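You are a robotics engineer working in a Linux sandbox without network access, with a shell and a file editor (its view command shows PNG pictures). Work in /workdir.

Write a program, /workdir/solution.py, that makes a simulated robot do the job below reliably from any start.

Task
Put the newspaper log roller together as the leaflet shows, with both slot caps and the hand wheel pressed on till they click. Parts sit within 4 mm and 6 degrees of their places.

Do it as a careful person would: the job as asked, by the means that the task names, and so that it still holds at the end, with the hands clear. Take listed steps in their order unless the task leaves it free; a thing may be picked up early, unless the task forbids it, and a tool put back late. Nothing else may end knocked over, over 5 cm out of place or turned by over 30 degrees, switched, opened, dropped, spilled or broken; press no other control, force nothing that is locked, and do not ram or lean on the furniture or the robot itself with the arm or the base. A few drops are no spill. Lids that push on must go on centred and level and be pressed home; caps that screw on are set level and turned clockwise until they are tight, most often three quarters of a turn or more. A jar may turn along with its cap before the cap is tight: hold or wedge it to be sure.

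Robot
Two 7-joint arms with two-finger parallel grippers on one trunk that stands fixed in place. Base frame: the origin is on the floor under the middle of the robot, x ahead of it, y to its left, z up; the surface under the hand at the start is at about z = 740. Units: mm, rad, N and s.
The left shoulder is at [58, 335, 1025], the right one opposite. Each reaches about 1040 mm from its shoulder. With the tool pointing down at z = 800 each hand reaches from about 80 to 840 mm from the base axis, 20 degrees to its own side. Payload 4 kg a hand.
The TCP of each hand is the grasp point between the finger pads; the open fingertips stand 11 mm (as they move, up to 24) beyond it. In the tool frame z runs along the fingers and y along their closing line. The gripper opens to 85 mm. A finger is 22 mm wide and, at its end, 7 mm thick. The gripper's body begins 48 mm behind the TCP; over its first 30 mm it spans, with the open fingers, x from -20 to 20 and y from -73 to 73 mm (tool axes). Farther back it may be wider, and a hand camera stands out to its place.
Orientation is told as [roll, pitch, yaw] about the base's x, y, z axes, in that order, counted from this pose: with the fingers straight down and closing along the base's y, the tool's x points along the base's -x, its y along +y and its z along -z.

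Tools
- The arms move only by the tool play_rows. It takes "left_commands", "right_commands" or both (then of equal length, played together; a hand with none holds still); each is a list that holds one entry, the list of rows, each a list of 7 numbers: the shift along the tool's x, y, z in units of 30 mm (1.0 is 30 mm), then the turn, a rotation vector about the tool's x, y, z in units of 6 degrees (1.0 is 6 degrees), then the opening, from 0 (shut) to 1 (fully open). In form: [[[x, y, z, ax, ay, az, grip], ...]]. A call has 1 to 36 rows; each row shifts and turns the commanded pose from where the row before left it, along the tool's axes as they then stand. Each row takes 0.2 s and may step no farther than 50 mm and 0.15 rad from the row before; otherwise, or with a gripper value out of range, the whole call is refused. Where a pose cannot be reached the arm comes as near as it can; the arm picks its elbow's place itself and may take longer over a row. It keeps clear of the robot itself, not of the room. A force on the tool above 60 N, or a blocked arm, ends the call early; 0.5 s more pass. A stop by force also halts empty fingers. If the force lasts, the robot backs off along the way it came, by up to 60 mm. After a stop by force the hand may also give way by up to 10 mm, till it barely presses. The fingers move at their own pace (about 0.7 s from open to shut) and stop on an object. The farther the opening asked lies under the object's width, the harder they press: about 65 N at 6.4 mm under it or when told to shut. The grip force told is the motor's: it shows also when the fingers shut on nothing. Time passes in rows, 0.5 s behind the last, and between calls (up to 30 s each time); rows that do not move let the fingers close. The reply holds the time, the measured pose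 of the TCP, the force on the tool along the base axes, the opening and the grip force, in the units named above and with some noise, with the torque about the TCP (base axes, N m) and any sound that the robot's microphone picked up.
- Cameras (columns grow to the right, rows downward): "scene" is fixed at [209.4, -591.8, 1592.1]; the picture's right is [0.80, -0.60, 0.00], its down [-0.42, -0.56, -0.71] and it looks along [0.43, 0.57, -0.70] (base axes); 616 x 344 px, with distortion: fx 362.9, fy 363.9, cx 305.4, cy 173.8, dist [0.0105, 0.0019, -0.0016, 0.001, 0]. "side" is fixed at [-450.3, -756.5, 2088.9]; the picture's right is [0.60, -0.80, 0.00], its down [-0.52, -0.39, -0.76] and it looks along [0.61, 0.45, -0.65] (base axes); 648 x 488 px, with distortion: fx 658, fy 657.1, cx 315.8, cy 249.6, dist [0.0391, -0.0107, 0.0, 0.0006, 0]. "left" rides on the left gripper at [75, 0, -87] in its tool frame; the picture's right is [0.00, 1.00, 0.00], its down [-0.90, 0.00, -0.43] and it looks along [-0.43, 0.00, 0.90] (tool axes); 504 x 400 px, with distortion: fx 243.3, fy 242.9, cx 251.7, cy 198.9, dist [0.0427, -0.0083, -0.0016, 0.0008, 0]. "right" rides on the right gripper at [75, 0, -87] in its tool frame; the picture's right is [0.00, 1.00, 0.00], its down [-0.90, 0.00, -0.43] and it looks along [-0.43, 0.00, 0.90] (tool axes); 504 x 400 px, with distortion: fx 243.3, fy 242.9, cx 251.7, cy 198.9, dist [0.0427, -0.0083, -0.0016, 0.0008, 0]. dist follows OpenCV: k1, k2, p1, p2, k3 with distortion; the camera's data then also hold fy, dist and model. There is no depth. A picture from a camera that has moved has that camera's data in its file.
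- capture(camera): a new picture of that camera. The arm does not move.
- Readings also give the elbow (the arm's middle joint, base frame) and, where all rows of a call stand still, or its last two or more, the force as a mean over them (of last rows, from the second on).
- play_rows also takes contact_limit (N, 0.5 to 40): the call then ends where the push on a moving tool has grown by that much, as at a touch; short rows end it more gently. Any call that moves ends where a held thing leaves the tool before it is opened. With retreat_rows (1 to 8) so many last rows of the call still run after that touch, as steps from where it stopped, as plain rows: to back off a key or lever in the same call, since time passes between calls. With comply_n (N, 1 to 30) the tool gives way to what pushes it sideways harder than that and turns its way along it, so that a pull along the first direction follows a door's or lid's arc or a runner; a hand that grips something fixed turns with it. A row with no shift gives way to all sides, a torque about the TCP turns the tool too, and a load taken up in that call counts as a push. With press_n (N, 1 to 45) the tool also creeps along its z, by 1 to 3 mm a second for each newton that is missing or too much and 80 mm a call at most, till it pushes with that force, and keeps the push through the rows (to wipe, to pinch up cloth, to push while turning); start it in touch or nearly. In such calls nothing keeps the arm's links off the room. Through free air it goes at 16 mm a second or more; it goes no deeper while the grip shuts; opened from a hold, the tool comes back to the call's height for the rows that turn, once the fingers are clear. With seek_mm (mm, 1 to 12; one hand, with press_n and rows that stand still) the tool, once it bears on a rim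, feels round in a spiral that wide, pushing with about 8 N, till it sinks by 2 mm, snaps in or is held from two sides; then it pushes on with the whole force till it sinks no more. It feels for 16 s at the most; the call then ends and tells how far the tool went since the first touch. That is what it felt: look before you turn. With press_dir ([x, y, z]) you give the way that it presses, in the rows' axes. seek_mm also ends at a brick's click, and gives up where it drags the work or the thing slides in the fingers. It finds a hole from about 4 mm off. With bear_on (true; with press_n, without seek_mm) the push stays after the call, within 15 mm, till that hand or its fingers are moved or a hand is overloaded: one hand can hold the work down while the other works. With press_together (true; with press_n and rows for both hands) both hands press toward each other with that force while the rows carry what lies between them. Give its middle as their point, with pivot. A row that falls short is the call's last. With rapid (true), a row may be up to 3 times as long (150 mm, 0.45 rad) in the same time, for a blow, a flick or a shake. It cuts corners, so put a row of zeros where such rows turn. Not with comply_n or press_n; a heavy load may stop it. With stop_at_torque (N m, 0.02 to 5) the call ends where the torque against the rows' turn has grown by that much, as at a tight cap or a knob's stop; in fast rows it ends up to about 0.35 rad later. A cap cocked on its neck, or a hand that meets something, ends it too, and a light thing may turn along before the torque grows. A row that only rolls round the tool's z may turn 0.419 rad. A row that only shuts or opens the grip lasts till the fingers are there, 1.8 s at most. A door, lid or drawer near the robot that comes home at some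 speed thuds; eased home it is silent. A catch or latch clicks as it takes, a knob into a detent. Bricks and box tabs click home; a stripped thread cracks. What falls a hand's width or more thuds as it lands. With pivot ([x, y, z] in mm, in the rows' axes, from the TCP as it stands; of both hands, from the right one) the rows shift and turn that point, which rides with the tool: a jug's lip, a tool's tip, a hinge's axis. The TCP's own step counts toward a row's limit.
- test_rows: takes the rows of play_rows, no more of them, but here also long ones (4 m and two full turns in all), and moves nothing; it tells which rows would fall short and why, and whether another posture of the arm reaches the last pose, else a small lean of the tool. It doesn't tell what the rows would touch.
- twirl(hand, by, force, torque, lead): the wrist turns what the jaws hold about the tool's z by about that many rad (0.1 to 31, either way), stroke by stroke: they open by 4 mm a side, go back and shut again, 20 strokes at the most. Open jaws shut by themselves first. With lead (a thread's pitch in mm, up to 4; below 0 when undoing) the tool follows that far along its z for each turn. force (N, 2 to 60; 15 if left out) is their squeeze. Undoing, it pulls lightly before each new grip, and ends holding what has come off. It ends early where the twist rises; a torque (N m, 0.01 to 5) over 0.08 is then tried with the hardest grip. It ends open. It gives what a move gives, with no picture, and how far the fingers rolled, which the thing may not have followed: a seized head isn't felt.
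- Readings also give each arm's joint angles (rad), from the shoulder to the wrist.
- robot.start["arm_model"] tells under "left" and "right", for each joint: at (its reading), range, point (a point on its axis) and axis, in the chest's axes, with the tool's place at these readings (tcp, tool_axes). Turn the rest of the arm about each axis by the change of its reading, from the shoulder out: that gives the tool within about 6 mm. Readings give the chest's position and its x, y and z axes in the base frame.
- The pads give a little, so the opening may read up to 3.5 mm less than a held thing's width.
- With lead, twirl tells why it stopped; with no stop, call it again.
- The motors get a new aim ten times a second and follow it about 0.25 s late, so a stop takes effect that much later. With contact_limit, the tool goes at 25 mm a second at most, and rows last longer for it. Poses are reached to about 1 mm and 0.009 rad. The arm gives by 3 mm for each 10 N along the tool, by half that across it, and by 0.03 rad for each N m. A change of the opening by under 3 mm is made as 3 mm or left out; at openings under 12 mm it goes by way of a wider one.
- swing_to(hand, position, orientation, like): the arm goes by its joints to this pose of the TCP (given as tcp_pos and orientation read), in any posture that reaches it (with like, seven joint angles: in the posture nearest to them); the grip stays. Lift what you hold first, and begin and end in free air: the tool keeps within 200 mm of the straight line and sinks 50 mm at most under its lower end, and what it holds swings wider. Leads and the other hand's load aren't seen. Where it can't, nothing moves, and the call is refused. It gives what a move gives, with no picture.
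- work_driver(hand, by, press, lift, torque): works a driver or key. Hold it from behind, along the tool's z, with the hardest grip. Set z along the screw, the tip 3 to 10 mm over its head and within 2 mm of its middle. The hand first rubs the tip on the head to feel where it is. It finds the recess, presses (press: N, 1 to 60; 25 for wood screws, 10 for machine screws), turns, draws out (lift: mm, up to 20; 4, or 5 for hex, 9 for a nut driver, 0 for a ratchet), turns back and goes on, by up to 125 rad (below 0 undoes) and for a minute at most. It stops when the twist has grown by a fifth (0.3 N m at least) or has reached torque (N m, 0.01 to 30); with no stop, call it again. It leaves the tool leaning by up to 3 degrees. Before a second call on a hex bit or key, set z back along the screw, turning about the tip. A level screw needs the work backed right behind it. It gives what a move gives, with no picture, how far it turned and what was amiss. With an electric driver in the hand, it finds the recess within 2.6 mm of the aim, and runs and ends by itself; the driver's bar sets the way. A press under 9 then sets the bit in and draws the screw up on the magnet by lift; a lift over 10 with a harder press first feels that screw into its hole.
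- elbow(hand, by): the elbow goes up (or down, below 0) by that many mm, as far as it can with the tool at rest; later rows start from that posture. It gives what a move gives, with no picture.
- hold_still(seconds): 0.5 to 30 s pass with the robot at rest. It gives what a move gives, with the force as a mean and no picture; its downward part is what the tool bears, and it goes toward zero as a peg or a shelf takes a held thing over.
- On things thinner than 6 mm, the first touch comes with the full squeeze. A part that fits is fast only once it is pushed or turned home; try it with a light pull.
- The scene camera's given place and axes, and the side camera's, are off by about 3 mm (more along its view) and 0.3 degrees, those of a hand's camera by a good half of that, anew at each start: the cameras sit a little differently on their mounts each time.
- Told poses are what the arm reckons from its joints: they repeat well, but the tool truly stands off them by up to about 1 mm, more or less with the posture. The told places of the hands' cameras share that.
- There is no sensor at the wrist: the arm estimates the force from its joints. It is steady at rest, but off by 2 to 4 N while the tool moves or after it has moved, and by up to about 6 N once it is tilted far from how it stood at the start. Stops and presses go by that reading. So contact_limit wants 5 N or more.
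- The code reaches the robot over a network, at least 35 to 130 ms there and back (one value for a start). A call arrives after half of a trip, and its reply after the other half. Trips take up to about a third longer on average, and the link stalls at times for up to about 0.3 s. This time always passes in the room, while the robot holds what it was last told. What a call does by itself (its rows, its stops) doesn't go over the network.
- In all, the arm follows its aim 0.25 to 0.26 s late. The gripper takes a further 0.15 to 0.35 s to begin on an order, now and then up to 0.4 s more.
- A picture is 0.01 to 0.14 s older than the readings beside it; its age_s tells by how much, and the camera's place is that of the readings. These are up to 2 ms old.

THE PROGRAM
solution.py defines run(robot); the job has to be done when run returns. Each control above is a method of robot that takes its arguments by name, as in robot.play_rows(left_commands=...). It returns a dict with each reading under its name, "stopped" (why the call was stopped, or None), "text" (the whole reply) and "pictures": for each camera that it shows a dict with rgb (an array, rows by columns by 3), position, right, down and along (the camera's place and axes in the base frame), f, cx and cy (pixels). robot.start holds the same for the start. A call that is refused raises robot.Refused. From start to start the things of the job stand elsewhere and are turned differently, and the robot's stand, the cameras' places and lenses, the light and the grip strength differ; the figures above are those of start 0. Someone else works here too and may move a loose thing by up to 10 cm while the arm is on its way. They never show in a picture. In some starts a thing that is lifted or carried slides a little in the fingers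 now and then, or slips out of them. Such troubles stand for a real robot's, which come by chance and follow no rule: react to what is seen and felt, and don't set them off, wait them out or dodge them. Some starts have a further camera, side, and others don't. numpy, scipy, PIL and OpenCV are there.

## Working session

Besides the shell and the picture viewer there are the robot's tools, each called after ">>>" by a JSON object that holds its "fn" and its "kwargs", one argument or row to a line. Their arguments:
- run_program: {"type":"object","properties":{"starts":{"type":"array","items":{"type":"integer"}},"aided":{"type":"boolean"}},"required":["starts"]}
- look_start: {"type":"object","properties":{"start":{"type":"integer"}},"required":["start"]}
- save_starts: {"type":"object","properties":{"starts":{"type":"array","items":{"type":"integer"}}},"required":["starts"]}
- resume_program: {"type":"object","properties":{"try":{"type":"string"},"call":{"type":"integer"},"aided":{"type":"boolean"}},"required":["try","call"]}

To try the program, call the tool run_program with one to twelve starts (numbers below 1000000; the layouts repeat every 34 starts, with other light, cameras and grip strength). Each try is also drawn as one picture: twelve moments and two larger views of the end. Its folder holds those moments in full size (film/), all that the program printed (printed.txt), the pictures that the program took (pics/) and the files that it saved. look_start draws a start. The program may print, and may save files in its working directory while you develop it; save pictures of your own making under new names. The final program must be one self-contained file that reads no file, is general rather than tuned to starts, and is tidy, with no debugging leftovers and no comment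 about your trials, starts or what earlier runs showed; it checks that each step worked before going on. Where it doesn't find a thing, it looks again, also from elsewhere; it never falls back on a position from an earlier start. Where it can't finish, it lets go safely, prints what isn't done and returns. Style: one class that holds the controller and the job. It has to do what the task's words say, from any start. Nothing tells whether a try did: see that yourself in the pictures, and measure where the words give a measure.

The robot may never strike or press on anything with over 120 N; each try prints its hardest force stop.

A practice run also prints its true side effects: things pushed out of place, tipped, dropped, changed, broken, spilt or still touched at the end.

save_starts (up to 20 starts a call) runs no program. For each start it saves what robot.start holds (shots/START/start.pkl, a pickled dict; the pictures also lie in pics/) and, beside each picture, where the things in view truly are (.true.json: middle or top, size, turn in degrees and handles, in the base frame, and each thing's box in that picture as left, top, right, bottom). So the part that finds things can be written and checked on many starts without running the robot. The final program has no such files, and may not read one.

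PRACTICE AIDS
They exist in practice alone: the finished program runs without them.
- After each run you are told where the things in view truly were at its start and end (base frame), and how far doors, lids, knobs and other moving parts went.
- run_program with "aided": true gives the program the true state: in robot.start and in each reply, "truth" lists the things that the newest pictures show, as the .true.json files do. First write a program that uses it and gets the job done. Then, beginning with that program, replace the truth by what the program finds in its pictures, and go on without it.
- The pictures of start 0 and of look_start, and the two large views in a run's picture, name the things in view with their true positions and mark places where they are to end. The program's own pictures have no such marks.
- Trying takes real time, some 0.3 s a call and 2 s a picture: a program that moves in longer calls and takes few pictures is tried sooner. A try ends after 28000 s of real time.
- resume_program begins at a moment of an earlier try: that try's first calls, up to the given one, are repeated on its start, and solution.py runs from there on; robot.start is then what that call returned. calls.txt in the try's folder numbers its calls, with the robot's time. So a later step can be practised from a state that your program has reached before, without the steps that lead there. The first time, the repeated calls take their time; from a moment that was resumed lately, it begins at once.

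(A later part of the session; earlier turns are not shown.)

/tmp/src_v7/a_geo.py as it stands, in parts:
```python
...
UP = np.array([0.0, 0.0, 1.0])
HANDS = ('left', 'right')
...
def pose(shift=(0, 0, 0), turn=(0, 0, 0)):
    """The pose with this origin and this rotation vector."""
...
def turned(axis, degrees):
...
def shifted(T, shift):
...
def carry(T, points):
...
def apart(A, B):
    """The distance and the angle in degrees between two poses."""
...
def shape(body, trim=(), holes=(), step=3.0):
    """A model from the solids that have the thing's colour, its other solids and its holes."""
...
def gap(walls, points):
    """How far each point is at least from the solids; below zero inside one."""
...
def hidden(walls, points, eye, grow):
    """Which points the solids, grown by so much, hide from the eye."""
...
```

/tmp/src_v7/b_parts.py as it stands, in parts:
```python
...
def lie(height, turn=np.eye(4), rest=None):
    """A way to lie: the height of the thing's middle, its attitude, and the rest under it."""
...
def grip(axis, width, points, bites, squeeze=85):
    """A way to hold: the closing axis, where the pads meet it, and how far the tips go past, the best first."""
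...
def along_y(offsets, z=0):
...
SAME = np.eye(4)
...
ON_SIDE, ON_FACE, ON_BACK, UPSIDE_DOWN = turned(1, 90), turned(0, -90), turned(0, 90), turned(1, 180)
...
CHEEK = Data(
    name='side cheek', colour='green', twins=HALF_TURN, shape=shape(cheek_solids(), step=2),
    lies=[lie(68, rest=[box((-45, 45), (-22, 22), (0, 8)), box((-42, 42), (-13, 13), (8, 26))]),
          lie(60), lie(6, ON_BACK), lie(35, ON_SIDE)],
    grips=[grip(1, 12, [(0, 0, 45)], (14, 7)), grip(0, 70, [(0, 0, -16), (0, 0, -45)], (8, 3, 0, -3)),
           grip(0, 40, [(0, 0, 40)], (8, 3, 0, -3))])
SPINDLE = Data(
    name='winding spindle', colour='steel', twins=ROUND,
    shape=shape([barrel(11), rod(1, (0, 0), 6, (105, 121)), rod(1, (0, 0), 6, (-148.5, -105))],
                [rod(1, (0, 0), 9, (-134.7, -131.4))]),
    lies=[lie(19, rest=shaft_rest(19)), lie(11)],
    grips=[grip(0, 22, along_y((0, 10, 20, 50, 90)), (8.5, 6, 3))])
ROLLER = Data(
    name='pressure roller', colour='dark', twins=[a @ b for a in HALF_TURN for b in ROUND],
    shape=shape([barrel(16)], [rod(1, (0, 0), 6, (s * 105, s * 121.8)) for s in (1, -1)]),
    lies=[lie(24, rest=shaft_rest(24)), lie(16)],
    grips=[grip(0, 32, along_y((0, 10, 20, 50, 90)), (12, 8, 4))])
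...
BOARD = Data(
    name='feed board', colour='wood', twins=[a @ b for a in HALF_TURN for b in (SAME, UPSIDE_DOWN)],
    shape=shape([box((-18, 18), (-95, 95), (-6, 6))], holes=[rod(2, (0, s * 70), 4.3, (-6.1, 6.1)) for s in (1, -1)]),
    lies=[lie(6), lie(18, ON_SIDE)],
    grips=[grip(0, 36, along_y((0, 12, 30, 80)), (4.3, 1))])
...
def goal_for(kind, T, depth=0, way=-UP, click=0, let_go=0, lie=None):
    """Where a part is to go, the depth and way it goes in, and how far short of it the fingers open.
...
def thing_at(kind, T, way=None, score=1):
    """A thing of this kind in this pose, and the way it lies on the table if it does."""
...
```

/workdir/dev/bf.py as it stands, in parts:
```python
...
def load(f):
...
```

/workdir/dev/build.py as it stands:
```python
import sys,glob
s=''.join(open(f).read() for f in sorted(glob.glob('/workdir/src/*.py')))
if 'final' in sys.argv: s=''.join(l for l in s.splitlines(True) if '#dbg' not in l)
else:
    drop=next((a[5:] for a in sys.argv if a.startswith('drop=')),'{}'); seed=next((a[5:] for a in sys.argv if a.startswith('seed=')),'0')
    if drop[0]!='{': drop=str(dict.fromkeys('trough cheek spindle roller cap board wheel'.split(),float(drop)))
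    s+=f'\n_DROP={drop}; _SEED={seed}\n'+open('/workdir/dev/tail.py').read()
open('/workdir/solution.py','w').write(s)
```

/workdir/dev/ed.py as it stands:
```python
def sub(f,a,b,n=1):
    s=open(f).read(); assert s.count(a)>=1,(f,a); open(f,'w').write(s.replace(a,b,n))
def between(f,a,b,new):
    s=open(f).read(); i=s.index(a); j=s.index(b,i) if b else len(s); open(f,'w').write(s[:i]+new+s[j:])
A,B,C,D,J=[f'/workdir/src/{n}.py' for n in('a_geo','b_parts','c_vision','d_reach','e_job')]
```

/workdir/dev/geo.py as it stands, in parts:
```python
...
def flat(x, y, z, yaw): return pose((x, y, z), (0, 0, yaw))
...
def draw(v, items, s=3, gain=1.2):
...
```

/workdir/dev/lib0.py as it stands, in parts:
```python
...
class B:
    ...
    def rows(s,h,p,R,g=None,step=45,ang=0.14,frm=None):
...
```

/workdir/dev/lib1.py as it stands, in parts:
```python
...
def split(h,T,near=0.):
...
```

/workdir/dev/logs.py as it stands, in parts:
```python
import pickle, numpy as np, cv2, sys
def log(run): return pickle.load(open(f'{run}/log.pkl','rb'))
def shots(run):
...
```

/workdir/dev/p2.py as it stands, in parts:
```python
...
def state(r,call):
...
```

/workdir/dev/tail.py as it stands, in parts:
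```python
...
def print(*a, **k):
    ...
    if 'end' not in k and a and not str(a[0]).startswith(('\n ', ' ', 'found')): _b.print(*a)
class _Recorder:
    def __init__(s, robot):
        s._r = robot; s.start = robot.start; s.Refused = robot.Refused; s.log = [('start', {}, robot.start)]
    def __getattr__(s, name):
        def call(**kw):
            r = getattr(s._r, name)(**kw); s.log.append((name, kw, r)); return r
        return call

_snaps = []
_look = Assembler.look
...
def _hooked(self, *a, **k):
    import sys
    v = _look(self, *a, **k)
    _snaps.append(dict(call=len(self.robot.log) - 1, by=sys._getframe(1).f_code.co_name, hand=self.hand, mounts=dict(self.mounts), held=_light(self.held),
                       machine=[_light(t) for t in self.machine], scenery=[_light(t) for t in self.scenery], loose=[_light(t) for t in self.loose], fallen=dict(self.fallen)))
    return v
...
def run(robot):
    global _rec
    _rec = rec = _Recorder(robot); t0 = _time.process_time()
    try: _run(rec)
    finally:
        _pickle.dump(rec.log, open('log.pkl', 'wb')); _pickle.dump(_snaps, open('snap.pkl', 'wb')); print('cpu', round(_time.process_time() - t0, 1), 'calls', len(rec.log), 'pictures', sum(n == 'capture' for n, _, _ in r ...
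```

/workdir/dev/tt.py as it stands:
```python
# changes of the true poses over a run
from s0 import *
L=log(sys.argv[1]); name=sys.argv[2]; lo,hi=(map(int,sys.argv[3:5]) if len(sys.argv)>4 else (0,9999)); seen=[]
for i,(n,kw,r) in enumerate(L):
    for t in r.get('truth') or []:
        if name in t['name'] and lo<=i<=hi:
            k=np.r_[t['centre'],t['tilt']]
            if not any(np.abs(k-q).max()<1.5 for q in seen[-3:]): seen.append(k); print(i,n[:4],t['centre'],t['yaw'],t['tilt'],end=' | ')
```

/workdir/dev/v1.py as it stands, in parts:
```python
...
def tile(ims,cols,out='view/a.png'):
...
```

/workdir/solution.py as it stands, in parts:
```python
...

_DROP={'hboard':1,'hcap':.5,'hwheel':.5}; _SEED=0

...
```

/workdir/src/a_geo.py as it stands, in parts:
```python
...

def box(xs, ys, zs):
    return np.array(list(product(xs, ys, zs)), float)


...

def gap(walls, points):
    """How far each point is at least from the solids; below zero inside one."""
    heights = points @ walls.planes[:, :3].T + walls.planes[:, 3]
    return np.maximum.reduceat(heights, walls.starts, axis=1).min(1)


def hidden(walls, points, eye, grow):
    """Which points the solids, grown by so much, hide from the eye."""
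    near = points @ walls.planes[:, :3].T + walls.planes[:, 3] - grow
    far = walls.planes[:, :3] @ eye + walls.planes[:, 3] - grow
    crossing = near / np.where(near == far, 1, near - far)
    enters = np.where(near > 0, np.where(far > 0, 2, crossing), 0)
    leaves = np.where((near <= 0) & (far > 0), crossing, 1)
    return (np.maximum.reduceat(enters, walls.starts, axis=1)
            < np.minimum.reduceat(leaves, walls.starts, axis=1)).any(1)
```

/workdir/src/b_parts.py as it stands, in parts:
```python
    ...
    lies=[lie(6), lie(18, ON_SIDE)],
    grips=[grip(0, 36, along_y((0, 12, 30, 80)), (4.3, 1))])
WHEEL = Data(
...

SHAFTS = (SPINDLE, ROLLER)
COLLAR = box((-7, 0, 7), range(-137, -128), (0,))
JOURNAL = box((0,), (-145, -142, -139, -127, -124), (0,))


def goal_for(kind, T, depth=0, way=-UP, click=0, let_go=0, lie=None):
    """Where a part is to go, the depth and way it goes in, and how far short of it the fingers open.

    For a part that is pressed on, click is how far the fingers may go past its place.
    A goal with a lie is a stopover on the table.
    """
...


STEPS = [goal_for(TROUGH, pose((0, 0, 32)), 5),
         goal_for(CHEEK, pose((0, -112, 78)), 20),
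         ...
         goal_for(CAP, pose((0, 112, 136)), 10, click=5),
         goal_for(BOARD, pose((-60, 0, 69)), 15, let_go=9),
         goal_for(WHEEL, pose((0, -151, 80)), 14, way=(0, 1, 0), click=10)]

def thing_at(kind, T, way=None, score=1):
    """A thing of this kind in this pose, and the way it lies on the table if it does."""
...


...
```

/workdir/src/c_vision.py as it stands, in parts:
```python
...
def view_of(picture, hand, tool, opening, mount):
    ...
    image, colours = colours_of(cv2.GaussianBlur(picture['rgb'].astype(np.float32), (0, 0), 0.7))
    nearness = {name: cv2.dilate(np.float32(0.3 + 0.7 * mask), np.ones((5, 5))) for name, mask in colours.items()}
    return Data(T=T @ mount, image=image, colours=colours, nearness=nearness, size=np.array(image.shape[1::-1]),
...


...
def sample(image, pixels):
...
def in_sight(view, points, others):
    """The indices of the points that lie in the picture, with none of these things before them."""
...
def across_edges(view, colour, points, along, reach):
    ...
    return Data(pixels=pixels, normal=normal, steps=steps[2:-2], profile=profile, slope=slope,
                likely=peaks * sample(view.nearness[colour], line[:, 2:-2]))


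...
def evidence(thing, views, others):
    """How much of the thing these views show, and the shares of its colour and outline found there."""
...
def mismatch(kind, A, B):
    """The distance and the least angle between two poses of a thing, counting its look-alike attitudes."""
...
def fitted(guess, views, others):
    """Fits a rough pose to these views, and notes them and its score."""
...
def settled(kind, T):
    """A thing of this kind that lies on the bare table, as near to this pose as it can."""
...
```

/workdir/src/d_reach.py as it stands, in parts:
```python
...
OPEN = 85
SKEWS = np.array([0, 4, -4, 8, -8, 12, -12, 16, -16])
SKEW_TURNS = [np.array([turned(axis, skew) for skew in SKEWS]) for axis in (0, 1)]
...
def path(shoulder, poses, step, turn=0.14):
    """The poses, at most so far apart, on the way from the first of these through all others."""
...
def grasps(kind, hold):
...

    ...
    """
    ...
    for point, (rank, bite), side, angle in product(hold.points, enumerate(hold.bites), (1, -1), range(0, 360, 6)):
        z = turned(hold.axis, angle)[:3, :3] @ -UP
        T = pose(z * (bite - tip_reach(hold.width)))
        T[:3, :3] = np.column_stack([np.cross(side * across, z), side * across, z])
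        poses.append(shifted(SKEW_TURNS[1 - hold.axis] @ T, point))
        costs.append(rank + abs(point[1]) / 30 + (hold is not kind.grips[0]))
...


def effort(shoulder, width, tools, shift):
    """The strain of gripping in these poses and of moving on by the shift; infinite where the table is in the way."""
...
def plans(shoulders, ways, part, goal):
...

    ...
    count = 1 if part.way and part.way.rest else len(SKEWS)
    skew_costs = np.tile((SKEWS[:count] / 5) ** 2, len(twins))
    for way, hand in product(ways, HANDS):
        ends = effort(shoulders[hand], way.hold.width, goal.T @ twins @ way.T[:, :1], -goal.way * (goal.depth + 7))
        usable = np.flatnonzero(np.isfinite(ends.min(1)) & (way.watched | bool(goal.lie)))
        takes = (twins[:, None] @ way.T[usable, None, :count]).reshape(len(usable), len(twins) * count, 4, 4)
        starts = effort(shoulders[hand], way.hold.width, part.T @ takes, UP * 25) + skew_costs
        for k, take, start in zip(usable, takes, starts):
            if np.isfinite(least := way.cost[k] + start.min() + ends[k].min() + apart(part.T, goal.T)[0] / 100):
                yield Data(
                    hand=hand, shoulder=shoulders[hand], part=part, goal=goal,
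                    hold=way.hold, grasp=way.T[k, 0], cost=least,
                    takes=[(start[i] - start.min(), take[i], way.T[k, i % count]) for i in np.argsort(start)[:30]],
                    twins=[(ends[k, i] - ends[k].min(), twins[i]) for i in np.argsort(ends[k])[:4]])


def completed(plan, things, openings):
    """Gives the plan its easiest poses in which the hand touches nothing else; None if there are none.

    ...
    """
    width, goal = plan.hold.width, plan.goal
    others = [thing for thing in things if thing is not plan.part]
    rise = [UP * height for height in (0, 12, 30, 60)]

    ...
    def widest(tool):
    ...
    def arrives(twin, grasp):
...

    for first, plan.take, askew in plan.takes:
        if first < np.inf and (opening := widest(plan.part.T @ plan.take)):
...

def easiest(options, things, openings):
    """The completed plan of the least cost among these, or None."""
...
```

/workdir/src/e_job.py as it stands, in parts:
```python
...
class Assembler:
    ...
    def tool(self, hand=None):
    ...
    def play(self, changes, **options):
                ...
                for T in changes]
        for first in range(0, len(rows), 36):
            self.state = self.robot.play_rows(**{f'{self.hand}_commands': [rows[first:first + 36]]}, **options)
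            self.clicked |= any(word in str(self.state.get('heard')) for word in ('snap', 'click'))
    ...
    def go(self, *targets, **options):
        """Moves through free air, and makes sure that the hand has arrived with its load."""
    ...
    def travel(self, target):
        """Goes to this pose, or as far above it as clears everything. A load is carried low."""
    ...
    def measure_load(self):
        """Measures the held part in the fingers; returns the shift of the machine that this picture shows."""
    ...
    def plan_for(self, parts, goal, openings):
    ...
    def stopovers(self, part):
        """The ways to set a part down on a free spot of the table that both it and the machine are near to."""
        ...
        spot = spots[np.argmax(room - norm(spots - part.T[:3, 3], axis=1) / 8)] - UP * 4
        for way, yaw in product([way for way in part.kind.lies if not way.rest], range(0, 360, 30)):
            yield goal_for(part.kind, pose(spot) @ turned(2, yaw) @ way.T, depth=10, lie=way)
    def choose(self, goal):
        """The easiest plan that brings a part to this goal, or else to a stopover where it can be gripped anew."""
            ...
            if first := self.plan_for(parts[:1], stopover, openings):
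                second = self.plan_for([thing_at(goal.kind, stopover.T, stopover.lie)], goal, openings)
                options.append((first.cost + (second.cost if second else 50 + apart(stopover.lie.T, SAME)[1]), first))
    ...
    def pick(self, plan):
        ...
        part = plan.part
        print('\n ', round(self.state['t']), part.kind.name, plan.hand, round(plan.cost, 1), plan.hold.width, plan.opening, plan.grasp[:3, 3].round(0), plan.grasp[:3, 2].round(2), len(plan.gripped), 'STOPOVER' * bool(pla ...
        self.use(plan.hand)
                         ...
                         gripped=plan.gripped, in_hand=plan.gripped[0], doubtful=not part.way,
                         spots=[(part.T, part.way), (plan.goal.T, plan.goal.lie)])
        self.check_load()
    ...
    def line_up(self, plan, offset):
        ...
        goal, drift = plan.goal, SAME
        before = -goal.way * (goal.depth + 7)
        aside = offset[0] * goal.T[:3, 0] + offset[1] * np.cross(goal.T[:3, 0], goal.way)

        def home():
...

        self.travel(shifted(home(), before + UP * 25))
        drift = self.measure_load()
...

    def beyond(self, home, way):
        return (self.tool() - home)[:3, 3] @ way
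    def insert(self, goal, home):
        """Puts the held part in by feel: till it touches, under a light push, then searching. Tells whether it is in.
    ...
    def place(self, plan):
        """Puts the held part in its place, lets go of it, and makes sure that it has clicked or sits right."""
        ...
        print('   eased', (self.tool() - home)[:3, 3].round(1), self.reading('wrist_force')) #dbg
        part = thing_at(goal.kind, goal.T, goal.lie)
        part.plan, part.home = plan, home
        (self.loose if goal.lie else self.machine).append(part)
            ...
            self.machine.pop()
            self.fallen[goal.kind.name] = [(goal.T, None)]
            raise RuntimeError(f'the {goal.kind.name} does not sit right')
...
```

```bash
cd /workdir
python3 - <<'E'
import sys; sys.path.insert(0,'dev')
from ed import *
between(A,"def gap(walls","def hidden(",'''def gap(walls, points):
    """How far each point is at least from the solids; below zero inside one."""
    if len(points) > 2000:
        return np.concatenate([gap(walls, batch) for batch in batches(points, 2000)])
    heights = points @ walls.planes[:, :3].T + walls.planes[:, 3]
    return np.maximum.reduceat(heights, walls.starts, axis=1).min(1)


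''')
sub(A,"def box(xs, ys, zs):",'''def batches(items, size):
    return [items[first:first + size] for first in range(0, len(items), size)]


def box(xs, ys, zs):''')
sub(J,'''        for first in range(0, len(rows), 36):
            self.state = self.robot.play_rows(**{f'{self.hand}_commands': [rows[first:first + 36]]}, **options)''','''        for batch in batches(rows, 36):
            self.state = self.robot.play_rows(**{f'{self.hand}_commands': [batch]}, **options)''')
sub(C,"nearness = {name: cv2.dilate(np.float32(0.3 + 0.7 * mask), np.ones((5, 5))) for name, mask in colours.items()}","nearness = {name: cv2.dilate(np.uint8(30 + 70 * mask), np.ones((5, 5))) for name, mask in colours.items()}")
sub(C,"likely=peaks * sample(view.nearness[colour], line[:, 2:-2]))","likely=peaks * sample(view.nearness[colour], line[:, 2:-2]) / 100)")
between(D,"    for way, hand in product(ways, HANDS):","def completed(",'''    for way, hand in product(ways, HANDS):
        for batch in batches(np.flatnonzero(way.watched | bool(goal.lie)), 100):
            shoulder, width = shoulders[hand], way.hold.width
            ends = effort(shoulder, width, goal.T @ twins @ way.T[batch, :1], -goal.way * (goal.depth + 7))
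            batch, ends = (values[np.isfinite(ends.min(1))] for values in (batch, ends))
            starts = effort(shoulder, width, part.T @ twins[:, None] @ way.T[batch, None, :count], UP * 25) + skew_costs
            for k, start, end in zip(batch, starts, ends):
                if np.isfinite(least := way.cost[k] + start.min() + end.min() + apart(part.T, goal.T)[0] / 100):
                    yield Data(hand=hand, shoulder=shoulder, part=part, goal=goal, hold=way.hold, skewed=way.T[k],
                               cost=least, starts=start - start.min(), ends=end - end.min())


''')
sub(D,"    skew_costs = np.tile((SKEWS[:count] / 5) ** 2, len(twins))\n","    skew_costs = (SKEWS[:count] / 5) ** 2\n")
between(D,"    for first, plan.take, askew in plan.takes:","def easiest(",'''    def cheapest(costs, count):
        order = np.column_stack(np.unravel_index(np.argsort(costs, axis=None)[:count], costs.shape))
        return [(costs[tuple(index)], *index) for index in order if costs[tuple(index)] < np.inf]

    for first, turn, skew in cheapest(plan.starts, 30):
        plan.take = twins[turn] @ plan.skewed[skew]
        if opening := widest(plan.part.T @ plan.take):
            options = plan.skewed[sorted({0, skew})]
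            for second, turn in cheapest(plan.ends, 4):
                if all(arrives(twins[turn], grasp) for grasp in options):
                    plan.twin, plan.opening, plan.gripped = twins[turn], opening, list(inv(options))
                    plan.cost += first + second
                    return plan
            break
    return None


''')
sub(D,"    width, goal = plan.hold.width, plan.goal\n","    width, goal, twins = plan.hold.width, plan.goal, plan.part.kind.twins\n")
sub(J,"plan.grasp[:3, 3].round(0), plan.grasp[:3, 2].round(2), len(plan.gripped)","plan.skewed[0][:3, 3].round(0), plan.skewed[0][:3, 2].round(2), 'skew', round(apart(plan.gripped[0], plan.gripped[-1])[1])")
# recorder: write as it goes
T='dev/tail.py'
sub(T,"class _Recorder:",'''class _Tape:
    def __init__(s, name): s.f, s.n = open(name, 'wb'), 0
    def append(s, x): _pickle.dump(x, s.f); s.f.flush(); s.n += 1
    def __len__(s): return s.n
class _Recorder:''')
sub(T,"s.log = [('start', {}, robot.start)]","s.log = _Tape('log.pkl'); s.log.append(('start', {}, robot.start))")
sub(T,"_snaps = []","_snaps = _Tape('snap.pkl')")
sub(T,"fallen=dict(self.fallen)))","fallen={k: [(T, None) for T, w in v] for k, v in self.fallen.items()}))")
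between(T,"        _pickle.dump(rec.log",None,"        import resource; print('cpu', round(_time.process_time() - t0, 1), 'calls', len(rec.log), 'pictures', len(_snaps), 'MB', resource.getrusage(0).ru_maxrss // 1024)\n")
sub('dev/logs.py',"def log(run): return pickle.load(open(f'{run}/log.pkl','rb'))",'''def tape(name):
    f=open(name,'rb'); x=pickle.load(f)
    if isinstance(x,list): return x
    x=[x]
    while True:
        try: x.append(pickle.load(f))
        except Exception: return x
def log(run): return tape(f'{run}/log.pkl')''')
import re,glob
for f in glob.glob('dev/*.py'):
    s=open(f).read(); t=re.sub(r"pickle\.load\(open\(([^()]*?snap\.pkl'),'rb'\)\)",r"tape(\1)",s)
    if t!=s: open(f,'w').write(t)
E
sed -i 's/^_snaps = _Tape/_snaps = _Tape/' dev/tail.py; python3 dev/m1.py; python3 dev/p2.py 029_start103 | head -4
sed -n '/hand wheel/,$p' runs/030_start110/trace.txt | grep -v "^$" | sed -n '/ hand wheel right\| hand wheel left/,$p' | cut -c1-200 | head -70; tail -22 runs/030_start115/trace.txt | cut -c1-200
```

```text
loaded 306 MB; traced [0, 0] 2.1 s
choose 307 MB; traced [0, 5] 19.0 s
hunt 315 MB; traced [0, 75] 18.5 s
find 315 MB; traced [0, 8] 1.6 s
choose roller 315 MB; traced [0, 15] 2.5 s
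029_start103 284 feed board [-47.   1.  65.] [-0.2  1.   0. ] None NO WAY 23.8
029_start103 311 feed board [-48.   1.  63.] [-0.2  1.   0.1] None NO WAY 30.9
029_start103 339 feed board [-47.   1.  65.] [-0.2  1.   0.1] None right cost 6.6 open 62 stop False 12.0
029_start103 369 feed board [-47.   1.  65.] [-0.2  1.   0.1] None right cost 6.6 open 62 stop False 12.1
  534 hand wheel right 3.0 52 78 [ 0. -8.  9.] [ 0.  0. -1.] 1 
   seen 0.84 0.84 [0.7 0.6]   seen 0.82 0.81 [0.4 0. ]
   load [ 1.2  0.4 -0.8] [-0.1 -0.   0.1] 0.88 drift [0.4 0.2 1. ]
   load [ 0.8  0.4 -0.2] [-0.1 -0.   0.1] 0.72 drift [ 0.5 -0.   0.7] DROPPED hand wheel hover
the hand wheel has left the fingers; looking again
 TROUBLE 555.8 None None 60.1 301
found [('wheel', [646.0, -68.0, 762.0], None, 0.59)]
  647 hand wheel right 6.8 52 78 [  0. -16.   5.] [ 0.    0.87 -0.5 ] 1 
   seen 0.78 0.91 [1.6 3.5]   seen 0.69 0.5 [1.9 1.2]
   load [-2.5  0.   5.5] [-0.  -7.4 -0. ] 0.64 drift [-0.2  0.5  0.6]the hand wheel has turned too far in the fingers; looking again
 TROUBLE 677.6 None None 53.5 348
found [('wheel', [416.0, -64.0, 756.0], 2, 0.77)]
  765 hand wheel right 8.9 52 78 [  0. -14.   7.] [ 0.    0.67 -0.74] 1 
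   seen 0.88 0.88 [0.7 2.4]   seen 0.82 0.75 [0.7 1. ]
   load [0.7 0.  0.5] [-0. -0.  0.] 0.83 drift [0.1 0.  0.2]
   load [0.8 0.  0.7] [-0.  -0.1  0. ] 0.9 drift [ 0.1  0.3 -0.1]
   inserted True [0.7 3.3 0.8] [-2.6, -3.3, 0.5] None
   pressed 3.6 [-2.1, -7.7, 0.9] None 
   pressed 4.0 [-4.1, -11.7, 1.5] None 
   pressed 4.2 [-4.6, -17.5, 2.7] None 
   pressed 5.9 [-4.5, -20.8, 2.5] None 
   pressed 9.0 [-3.8, -20.1, -1.8] None 
   pressed 12.5 [-3.2, -20.4, -1.5] None 
   eased [-1.4 11.4 -1.6] [-0.2, -4.3, -2.9]
   pressed 14.3 [-1.4, -1.8, -0.3] None 
the hand wheel does not sit right; looking again
 TROUBLE 822.4 None None 85.1 423
found [('wheel', [636.0, -119.0, 765.0], None, 0.72)]
  924 hand wheel left 11.6 52 78 [  0.   8. -14.] [ 0.   -0.74  0.67] 1 STOPOVER
   seen 0.88 0.87 [0.2 2.2]   seen 0.9 0.95 [0.2 0.4]
   load [ 0.5  0.8 -0.2] [-0.1  0.4  0.1] 0.9 drift [ 0.  0. -0.]
   load [0.5 0.5 0.2] [-0.1 -0.1  0.1] 0.87 drift [ 0.  0. -0.]
   inserted True [ 0.5 -1.1  0.6] [1.1, -0.6, 0.7] None
   eased [ 0.5 -1.1  0.6] [1.1, -0.6, 0.7]
  978 hand wheel right 2.6 52 78 [ 0. -8.  9.] [ 0.  0. -1.] 1 
   seen 0.94 0.94 [2.6 0.8]   seen 0.85 0.8 [0.2 0.3]
   load [ 0.7  0.3 -0.4] [-0.1  0.   0.1] 0.95 drift [-0.1  4.2 -0.2]
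   load [-0.2  0.  -0.2] [-0.  0. -0.] 0.04 drift [ 0.  -1.  -0.4]
   load [0.7 0.3 0.1] [-0.1 -0.   0.1] 0.72 drift [-0.  -0.1  0.2]
   load [0.3 0.3 0.2] [-0.1 -0.   0.1] 0.71 drift [-0.3 -1.   0.6]
   inserted False [ 0.2  4.5 -0.7] [0.0, -8.0, 0.5] None
   pressed 4.7 [-0.4, -11.5, 1.1] None 
   pressed 5.2 [-1.3, -16.4, 1.9] None 
   pressed 5.4 [-1.5, -19.9, 2.8] None 
   pressed 5.9 [-2.5, -24.4, 3.2] None 
   pressed 6.6 [-3.5, -28.1, 3.1] None 
   pressed 14.9 [0.5, -20.7, -3.8] None 
   eased [-0.8 13.8 -1.7] [1.0, -2.3, -4.0]
   pressed 14.3 [-0.9, -1.0, 0.6] None 
the hand wheel does not sit right; looking again
 TROUBLE 1044.4 None None 85.1 518
   pressed 1.7 [-2.1, 0.4, 11.2] None 
   pressed 1.8 [-3.0, 0.4, 15.8] None 
   pressed 1.8 [-4.1, 1.0, 20.7] None 
   pressed 1.8 [-4.0, 1.5, 25.6] None 
   pressed 1.8 [-4.9, 2.0, 28.7] None 
   pressed 2.4 [-6.4, 2.9, 33.7] snap 
   eased [ 1.3 -1.2 -2.2] [2.5, -1.3, -0.8]

  343 feed board left 9.7 36 62 [  0. -12. -22.] [0. 0. 1.] 2 
   seen 0.99 0.99 [5.3 0.6]   seen 1.0 1.0 [0.4 0.2]
   load [-0.1 -2.3  0.8] [-8.3  0.1  0.2] 0.99 drift [-3.  -1.8 -0.5]
   load [-0.3 -2.   0.9] [-8.3  0.   0. ] 0.9 drift [-3.3 -1.4 -0. ]
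   load [-0.3 -1.8  1.4] [-8.4  0.1  0.1] 0.95 drift [-3.5 -1.5 -0.4] DROPPED feed board hover
the feed board has left the fingers; looking again
 TROUBLE 369.2 None None 44.4 212
found [('wheel', [631.0, -445.0, 772.0], 0, 0.9), ('board', [633.0, -51.0, 815.0], None, 0.56)]

  449 feed board right 4.2 36 62 [  0.  12. -22.] [0. 0. 1.] 2 
   seen 0.72 0.77 [2.6 0.8]   seen 0.72 0.95 [1.2 0.5]the right hand did not arrive (None); looking again
 TROUBLE 477.0 None None 36.9 257
the feed board has left the fingers; looking again
 TROUBLE 478.6 stopped in row 5 (right hand): the arm was blocked; the commanded pose is now the measured one None 24.4 258
```

```bash
cd /workdir && python3 - <<'E'
import glob,re,collections
n=0;C=collections.Counter()
for f in sorted(glob.glob('runs/0[12]*/trace.txt')):
    s=open(f).read(); run=f[5:8]
    if int(run)<20 or 'DROPPED' in s or "_DROP={'" in open(f.replace('trace.txt','solution.py')).read(): continue
    n+=1
    for blk in re.split(r'\n(?=  \d+ \w+ \w+ (?:left|right))',s):
        m=re.match(r'  \d+ (\w+ \w+)',blk)
        if not m: continue
        C[m[1],'picks']+=1
        if 'left the fingers' in blk:
            pre=blk[:blk.index('left the fingers')]; ph='insert' if 'inserted' in pre else 'hover' if ' load ' in pre else 'travel'
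            C[m[1],ph]+=1
print(n,'starts')
for k in sorted({k for k,_ in C}): print(k,{p:v for (q,p),v in C.items() if q==k})
E
```

```text
40 starts
feed board {'picks': 45, 'travel': 6, 'insert': 1}
hand wheel {'picks': 42}
pressure roller {'picks': 43}
side cheek {'picks': 80, 'travel': 3, 'insert': 1}
slot cap {'picks': 80, 'travel': 3}
water trough {'picks': 51, 'travel': 2}
winding spindle {'picks': 40, 'travel': 2}
```

```bash
cd /workdir && cat dev/mkf.py dev/bf.py | cut -c1-260; for s in 112 113 114; do python3 dev/tt.py runs/030_start$s "feed board" | tr '|' '\n' | tail -3 | tr '\n' '|'; echo; done; df -h /workdir | tail -1
```

```text
# collects the cases "a part is missing at a survey" into small files /workdir/cases/*.pkl (jpeg-free, only the pictures needed)
from s0 import *
import os
os.makedirs('cases',exist_ok=True)
for r in sorted(r for a in sys.argv[1:] for r in glob.glob(f'runs/{a}*')):
    try: L=log(r); D=tape(r+'/snap.pkl')
    except Exception as e: continue
    idx=[n for n,d in enumerate(D) if d['by']=='survey']; done=set()
    groups=[]
    for n in idx:
        if groups and n==groups[-1][-1]+1 and len(groups[-1])<10: groups[-1].append(n)
        else: groups.append([n])
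    for k,g in enumerate(groups):
        d=D[g[-1]]
        if k==0 or len(g)<10 or not d['machine']: continue
        truth={(t['name'],tuple(t['centre'])):t for n in g for t in L[D[n]['call']][2].get('truth') or []}
        for t in truth.values():
            if t['name'] not in KINDS or t['name']=='leaflet': continue
            kind=KINDS[t['name']]
            if any(x.get('kind')==t['name'] and norm(middle(kind,x['T'])-t['centre'])<9 for x in d['machine']+d['loose']): continue
            key=(t['name'],tuple(np.round(np.array(t['centre'])/6)))
            if sum(q==key for q in [x[0] for x in done])>=3: continue
            done.add((key,k))
            views=[dict(p={a:b for a,b in L[D[n]['call']][2]['pictures'][D[n]['hand']].items()},hand=D[n]['hand'],st={a:b for a,b in next(x[2] for x in L[D[n]['call']::-1] if 't' in x[2]).items() if a not in('pictures','truth','arm_model')},mount=D[n]['mounts'
            pickle.dump(dict(views=views,snap=d,truth=t,all=list(truth.values())),open(f"cases/{r[5:]}_{k}_{t['name'].split()[1]}.pkl",'wb'))
# benchmark of the first stage of the search for a missing part
from s0 import *
import s0,multiprocessing as mp
def load(f):
    c=pickle.load(open(f,'rb')); d=c['snap']; V=[]
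    for q in c['views']:
        h=q['hand']; v=view_of(q['p'],h,tool_of(q['st'],h),q['st'][h+'_grip_width'],q['mount']); v.rgb=q['p']['rgb']; V.append(v)
    machine,scenery,loose=([heavy(x) for x in d[k]] for k in('machine','scenery','loose'))
    loose=[p for p in loose if any(t['name']==p.kind.name and norm(middle(p.kind,p.T)-t['centre'])<9 for t in c['all'])]
    t=c['truth']; kind=KINDS[t['name']]
    return Data(V=V,things=machine+scenery+loose+rests_of(loose),kind=kind,t=t,hints=[thing_at(kind,T,w and [x for x in kind.lies if np.allclose(x.T,w.T)][0]) for T,w in (d.get('fallen') or {}).get(kind.name,[])])
def one(f):
    c=load(f); t0=time.process_time(); kind=c.kind
    if hasattr(s0,'search'): b=s0.search(kind,c.V,c.things,c.hints)
    else:
        b=find(kind,c.V,c.things,c.hints,kind.lies); b=b if b and b.score>.6 else better(b,hunt(kind,c.V,c.things))
    e=norm(middle(kind,b.T)-c.t['centre']) if b else 999
    return f[6:-4],c.t['centre'],c.t['tilt'],e,b.score if b else 0,time.process_time()-t0
if __name__=='__main__':
    cv2.setNumThreads(1)
    F=sorted(f for a in (sys.argv[1:] or ['']) for f in glob.glob(f'cases/*{a}*'))
    R=mp.Pool(2).map(one,F,1)
    for r in R:
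        if r[3]>5 or r[4]<.42 or len(F)<12: print('%s %s t%s err %.0f score %.2f cpu %.1f'%r)
    print(len(R),'ok',sum(r[3]<=8 for r in R),'cpu %.1f'%np.mean([r[5] for r in R]))
 344 play [631.0, -3.0, 850.0] -91.0 1 | 345 play [650.0, 0.0, 776.0] -90.0 90 | 
 273 play [600.0, 51.0, 777.0] -90.0 92 | 274 play [596.0, 52.0, 776.0] -90.0 90 | 
 381 play [585.0, 1.0, 851.0] 88.0 1 | 382 play [599.0, 0.0, 776.0] 92.0 90 | 
/dev/vda        252G  9.3G   72G  12% /
```

```bash
cd /workdir && python3 dev/mkf.py 030_start112 && python3 dev/mkf.py 030_start113 && python3 dev/mkf.py 030_start114 && python3 dev/mkf.py 029 && ls cases | grep "^0\(29\|30\)" | tr '\n' ' '; cat > dev/g2.py <<'E'
from bf import *
ims=[]
for f in sys.argv[1:]:
    c=load(glob.glob(f'cases/*{f}*')[0]); t=c.t; p=thing_at(BOARD,pose(t['centre'])@turned(2,t['yaw']+90)@ON_SIDE)
    V=[v for v in c.V if len(in_sight(v,carry(p.T,p.shape.core),c.things))>60]
    ims+=[draw(v,[],s=3,at=t['centre'],size=75) for v in (V*3)[:3]]
    g=fitted(thing_at(BOARD,p.T),c.V,c.things); e=evidence(g,c.V,c.things); print(f,len(V),g.T[:3,3]-p.T[:3,3],mismatch(BOARD,g.T,p.T),vars(e))
tile(ims,3)
E
python3 dev/g2.py 030_start112_4_board 030_start114_3_board; grep "found" runs/030_start113/trace.txt | tail -4 | cut -c1-200; grep -A2 "feed board [lr]" runs/030_start113/trace.txt | tail -8 | cut -c1-200
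```

```text
029_start103_1_cap.pkl 029_start103_2_board.pkl 029_start104_1_trough.pkl 029_start107_1_trough.pkl 029_start107_2_board.pkl 029_start108_1_cheek.pkl 029_start108_2_spindle.pkl 029_start108_3_cap.pkl 030_start112_1_cap.pkl 030_start112_2_cap.pkl 030_start112_3_board.pkl 030_start112_4_board.pkl 030_start112_5_board.pkl 030_start113_1_cap.pkl 030_start113_2_board.pkl 030_start113_3_board.pkl 030_start113_4_board.pkl 030_start113_5_board.pkl 030_start114_1_cap.pkl 030_start114_3_board.pkl 030_start114_4_board.pkl 030_start114_5_board.pkl 030_start112_4_board 7 [ 1.  -1.2  1.2] (np.float64(1.956639857384069), np.float64(0.9889290217529861)) {'seen': 6.28, 'colour': np.float64(0.9883227176220807), 'edges': np.float64(0.8751518498311126), 'score': np.float64(0.8649324545570762)}
030_start114_3_board 6 [-1.9 -1.7  2.6] (np.float64(3.6546061620844092), np.float64(12.006344469452213)) {'seen': 5.78, 'colour': np.float64(0.994232987312572), 'edges': np.float64(0.7302394621088639), 'score': np.float64(0.7260281618660215)}
found [('wheel', [694.0, -287.0, 772.0], 0, 0.91)]
found [('wheel', [695.0, -287.0, 772.0], 0, 0.92)]
found [('wheel', [694.0, -287.0, 772.0], 0, 0.93), ('board', [582.0, 50.0, 796.0], None, 0.35)]
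found [('wheel', [694.0, -287.0, 772.0], 0, 0.91), ('board', [584.0, 51.0, 789.0], None, 0.54)]
--
  2127 feed board right 2.6 36 54 [  0. -12. -22.] [0. 0. 1.] 2 
the feed board is no longer where it was; looking again
 TROUBLE 2148.2 None None 54.1 1020
--
  2336 feed board right 1.9 36 48 [  0. -12. -22.] [0. 0. 1.] 1 
the feed board is no longer where it was; looking again
 TROUBLE 2353.5 None None 47.9 1114
```

View /workdir/view/a.png

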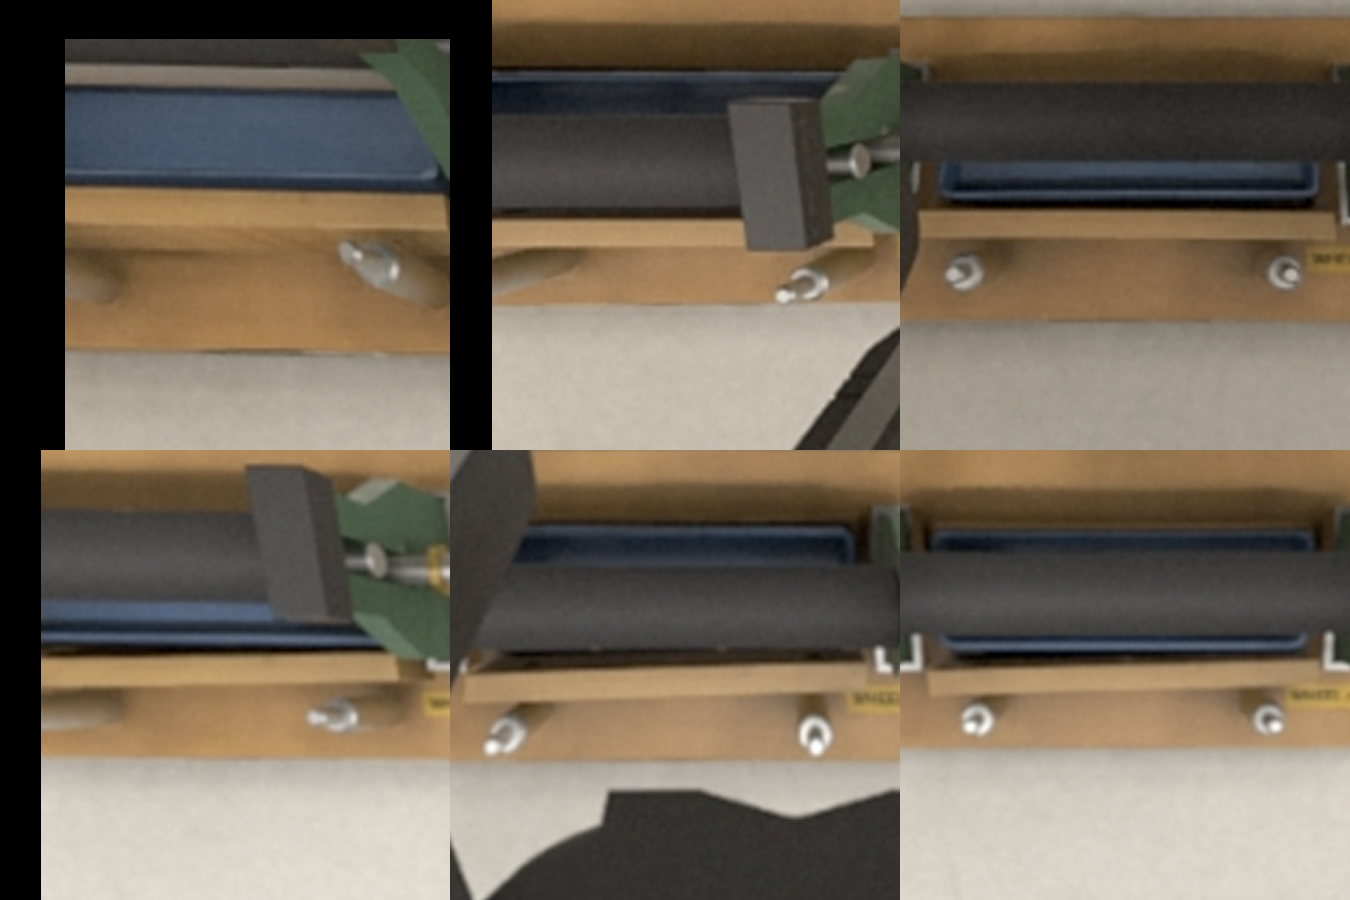

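```bash
cd /workdir && rm -f runs/030_start11[24]/log.pkl && python3 - <<'E'
import sys; sys.path.insert(0,'dev')
from ed import *
sub(B,"    grips=[grip(0, 36, along_y((0, 12, 30, 80)), (4.3, 1))])","    grips=[grip(0, 36, along_y((0, 12, 30, 50, 80)), (4.3, 1)), grip(2, 12, along_y((0, 30)), (0, -8, -11))])")
sub(B,"SHAFTS = (SPINDLE, ROLLER)\n",'''SHAFTS = (SPINDLE, ROLLER)
# A board that is held by its faces is set down aslant, and then falls flat.
ASLANT = lie(16.2, turned(1, 40))
''')
between(B,"def goal_for(","STEPS = [",'''def goal_for(kind, T, depth=0, way=-UP, click=0, let_go=0, stand_off=0, nooks=(), lie=None):
    """Where a part is to go, the depth and way it goes in, and how far short of it the fingers open.

    For a part that is pressed on, click is how far the fingers may go past its place.
    Nooks are poses beside the place into which the part could fall; it waits stand_off before them.
    A goal with a lie is a stopover on the table.
    """
    return Data(kind=kind, T=T, depth=depth, way=np.array(way, float), click=click, let_go=let_go,
                stand_off=stand_off, nooks=nooks, lie=lie)


''')
sub(B,"goal_for(BOARD, pose((-60, 0, 69)), 15, let_go=9),","goal_for(BOARD, pose((-60, 0, 69)), 15, let_go=9, stand_off=12,\n                  nooks=[pose((x, 0, -33)) @ ON_SIDE for x in (15, 20)]),")
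sub(D,"SKEWS = np.array([0, 4, -4, 8, -8, 12, -12, 16, -16])","SKEWS = np.array(sorted(range(-24, 25, 4), key=abs))")
sub(D,"z = turned(hold.axis, angle)[:3, :3] @ -UP","z = turned(hold.axis, angle)[:3, :3] @ np.roll(across, 1)")
sub(D,"SKEW_TURNS[1 - hold.axis]","SKEW_TURNS[hold.axis != 1]")
sub(J,"        for way, yaw in product([way for way in part.kind.lies if not way.rest], range(0, 360, 30)):","        ways = [way for way in part.kind.lies if not way.rest] + [ASLANT] * (part.kind is BOARD)\n        for way, yaw in product(ways, range(0, 360, 30)):")
sub(J,"second = self.plan_for([thing_at(goal.kind, stopover.T, stopover.lie)], goal, openings)","second = self.plan_for([settled(goal.kind, stopover.T)], goal, openings)")
sub(J,"        part = thing_at(goal.kind, goal.T, goal.lie)\n","        part = settled(goal.kind, goal.T) if goal.lie else thing_at(goal.kind, goal.T)\n")
sub(J,"spots=[(part.T, part.way), (plan.goal.T, plan.goal.lie)])","spots=[(part.T, part.way), *landings(plan.goal)])")
sub(J,"self.fallen[goal.kind.name] = [(goal.T, None)]","self.fallen[goal.kind.name] = landings(goal)")
sub(B,"def thing_at(",'''def landings(goal):
    """Where and how a part may lie that has left the fingers at this goal."""
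    return [(goal.T @ nook, None) for nook in (SAME, *goal.nooks)]


def thing_at(''')
between(J,"        self.travel(shifted(home(), before + UP * 25))","    def beyond(",'''        self.travel(shifted(home(), waiting + UP * 25))
        drift = self.measure_load()
        for _ in range(3):
            self.go(shifted(home(), waiting), step=10)
            drift = self.measure_load()
            if np.less(apart(self.tool(), shifted(home(), waiting)), (1.5, 1)).all():
                break
        self.go(shifted(home(), before), step=10)
        return home()

''')
sub(J,"        before = -goal.way * (goal.depth + 7)\n","        before = -goal.way * (goal.depth + 7)\n        waiting = before - goal.stand_off * goal.T[:3, 0]\n")
E
grep -n "landings\|spots" src/e_job.py; cat > dev/p3.py <<'E'
# planner on synthetic poses of the board on the machine
from p2 import *
A,goal=state('runs/029_start103',339); B0=A.machine[0].T; A.loose=A.loose[:1]
for name,T in [('edge -44',pose((-44,2,36))@ON_SIDE),('edge -40',pose((-40,0,36))@ON_SIDE),('edge -41 yaw2',pose((-41,0,36))@turned(2,2)@ON_SIDE),('edge out',pose((-76,0,36))@ON_SIDE),('table edge',pose((-200,0,18))@turned(2,30)@ON_SIDE),('pin in',pose((-48,1,63))@turned(2,11)@turned(0,6)),('pin out',pose((-87,6,64))@turned(2,-23)@turned(0,6)),('on pins',pose((-57,1,84)))]:
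    A.loose[1:]=[thing_at(BOARD,B0@T)]; t0=time.process_time()
    try: p=A.choose(goal); res=f'{p.hand} cost {p.cost:.1f} w{p.hold.width} open {p.opening} skew {apart(p.gripped[0],p.gripped[-1])[1]:.0f} at {p.take[:3,3].round()} stop {p.goal.lie and round(apart(p.goal.lie.T,SAME)[1])}'
    except RuntimeError as e: res='NO WAY'
    print(name,res,round(time.process_time()-t0,1),flush=True)
E
python3 dev/p3.py
```

```text
256:        spots = box(range(380, 640, 20), range(-500, 520, 20), (TABLE + 4,))
257:        room = np.minimum(gap(walls_of(self.things(but=part)), spots) - part.shape.radius, 90)
258:        spot = spots[np.argmax(room - norm(spots - part.T[:3, 3], axis=1) / 8)] - UP * 4
301:                         spots=[(part.T, part.way), *landings(plan.goal)])
423:            self.fallen[goal.kind.name] = landings(goal)
440:        held, shoulder, spots = self.held, self.shoulders[self.hand], self.held.spots[:1]
441:        if held.kind is CHEEK or not spots[0][1]:
442:            spots = [(goal.T, goal.lie) for goal in self.stopovers(thing_at(held.kind, self.tool() @ held.in_hand))]
443:        tools = np.array([T @ np.array(held.kind.twins) @ inv(held.in_hand) for T, _ in spots])
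447:        held.spots.append(spots[best[0]])
454:            self.fallen[self.held.kind.name] = self.held.spots
edge -44 right cost 24.6 w12 open 30 skew 20 at [-30.   0. -11.] stop 40 98.3
edge -40 right cost 31.9 w12 open 38 skew 24 at [-29.   0. -13.] stop 40 73.5
edge -41 yaw2 left cost 25.6 w12 open 30 skew 20 at [-33.   0. -12.] stop 40 82.1
edge out right cost 6.7 w12 open 30 skew 0 at [-24.   0.   0.] stop 40 10.0
table edge left cost 5.4 w12 open 38 skew 0 at [-24.   0.   0.] stop 40 10.0
pin in right cost 6.6 w36 open 62 skew 8 at [-3. 80. 22.] stop None 20.9
pin out right cost 1.8 w36 open 62 skew 0 at [ 0. 14. 22.] stop None 1.0
on pins right cost 1.6 w36 open 54 skew 0 at [ 0. 12. 22.] stop None 1.1
```

```bash
cd /workdir && python3 - <<'E'
import sys; sys.path.insert(0,'dev')
from ed import *
sub(J,"        held.spots.append(spots[best[0]])\n","        held.spots.append((spots[best[0]], None))\n")
sub(J,'''        held, shoulder, spots = self.held, self.shoulders[self.hand], self.held.spots[:1]
        if held.kind is CHEEK or not spots[0][1]:
            spots = [(goal.T, goal.lie) for goal in self.stopovers(thing_at(held.kind, self.tool() @ held.in_hand))]
        tools = np.array([T @ np.array(held.kind.twins) @ inv(held.in_hand) for T, _ in spots])
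''','''        held, shoulder, spots = self.held, self.shoulders[self.hand], [self.held.spots[0][0]]
        if held.kind is CHEEK or not held.spots[0][1]:
            spots = [goal.T for goal in self.stopovers(thing_at(held.kind, self.tool() @ held.in_hand))]
        tools = np.array([T @ np.array(held.kind.twins) @ inv(held.in_hand) for T in spots])
''')
E
rm -f runs/030_start113/log.pkl; python3 dev/build.py drop="{'hboard':1}"; awk 'length>120 && !/#dbg/ {print FILENAME": "FNR}' src/*.py
```

```text
(no output)
```

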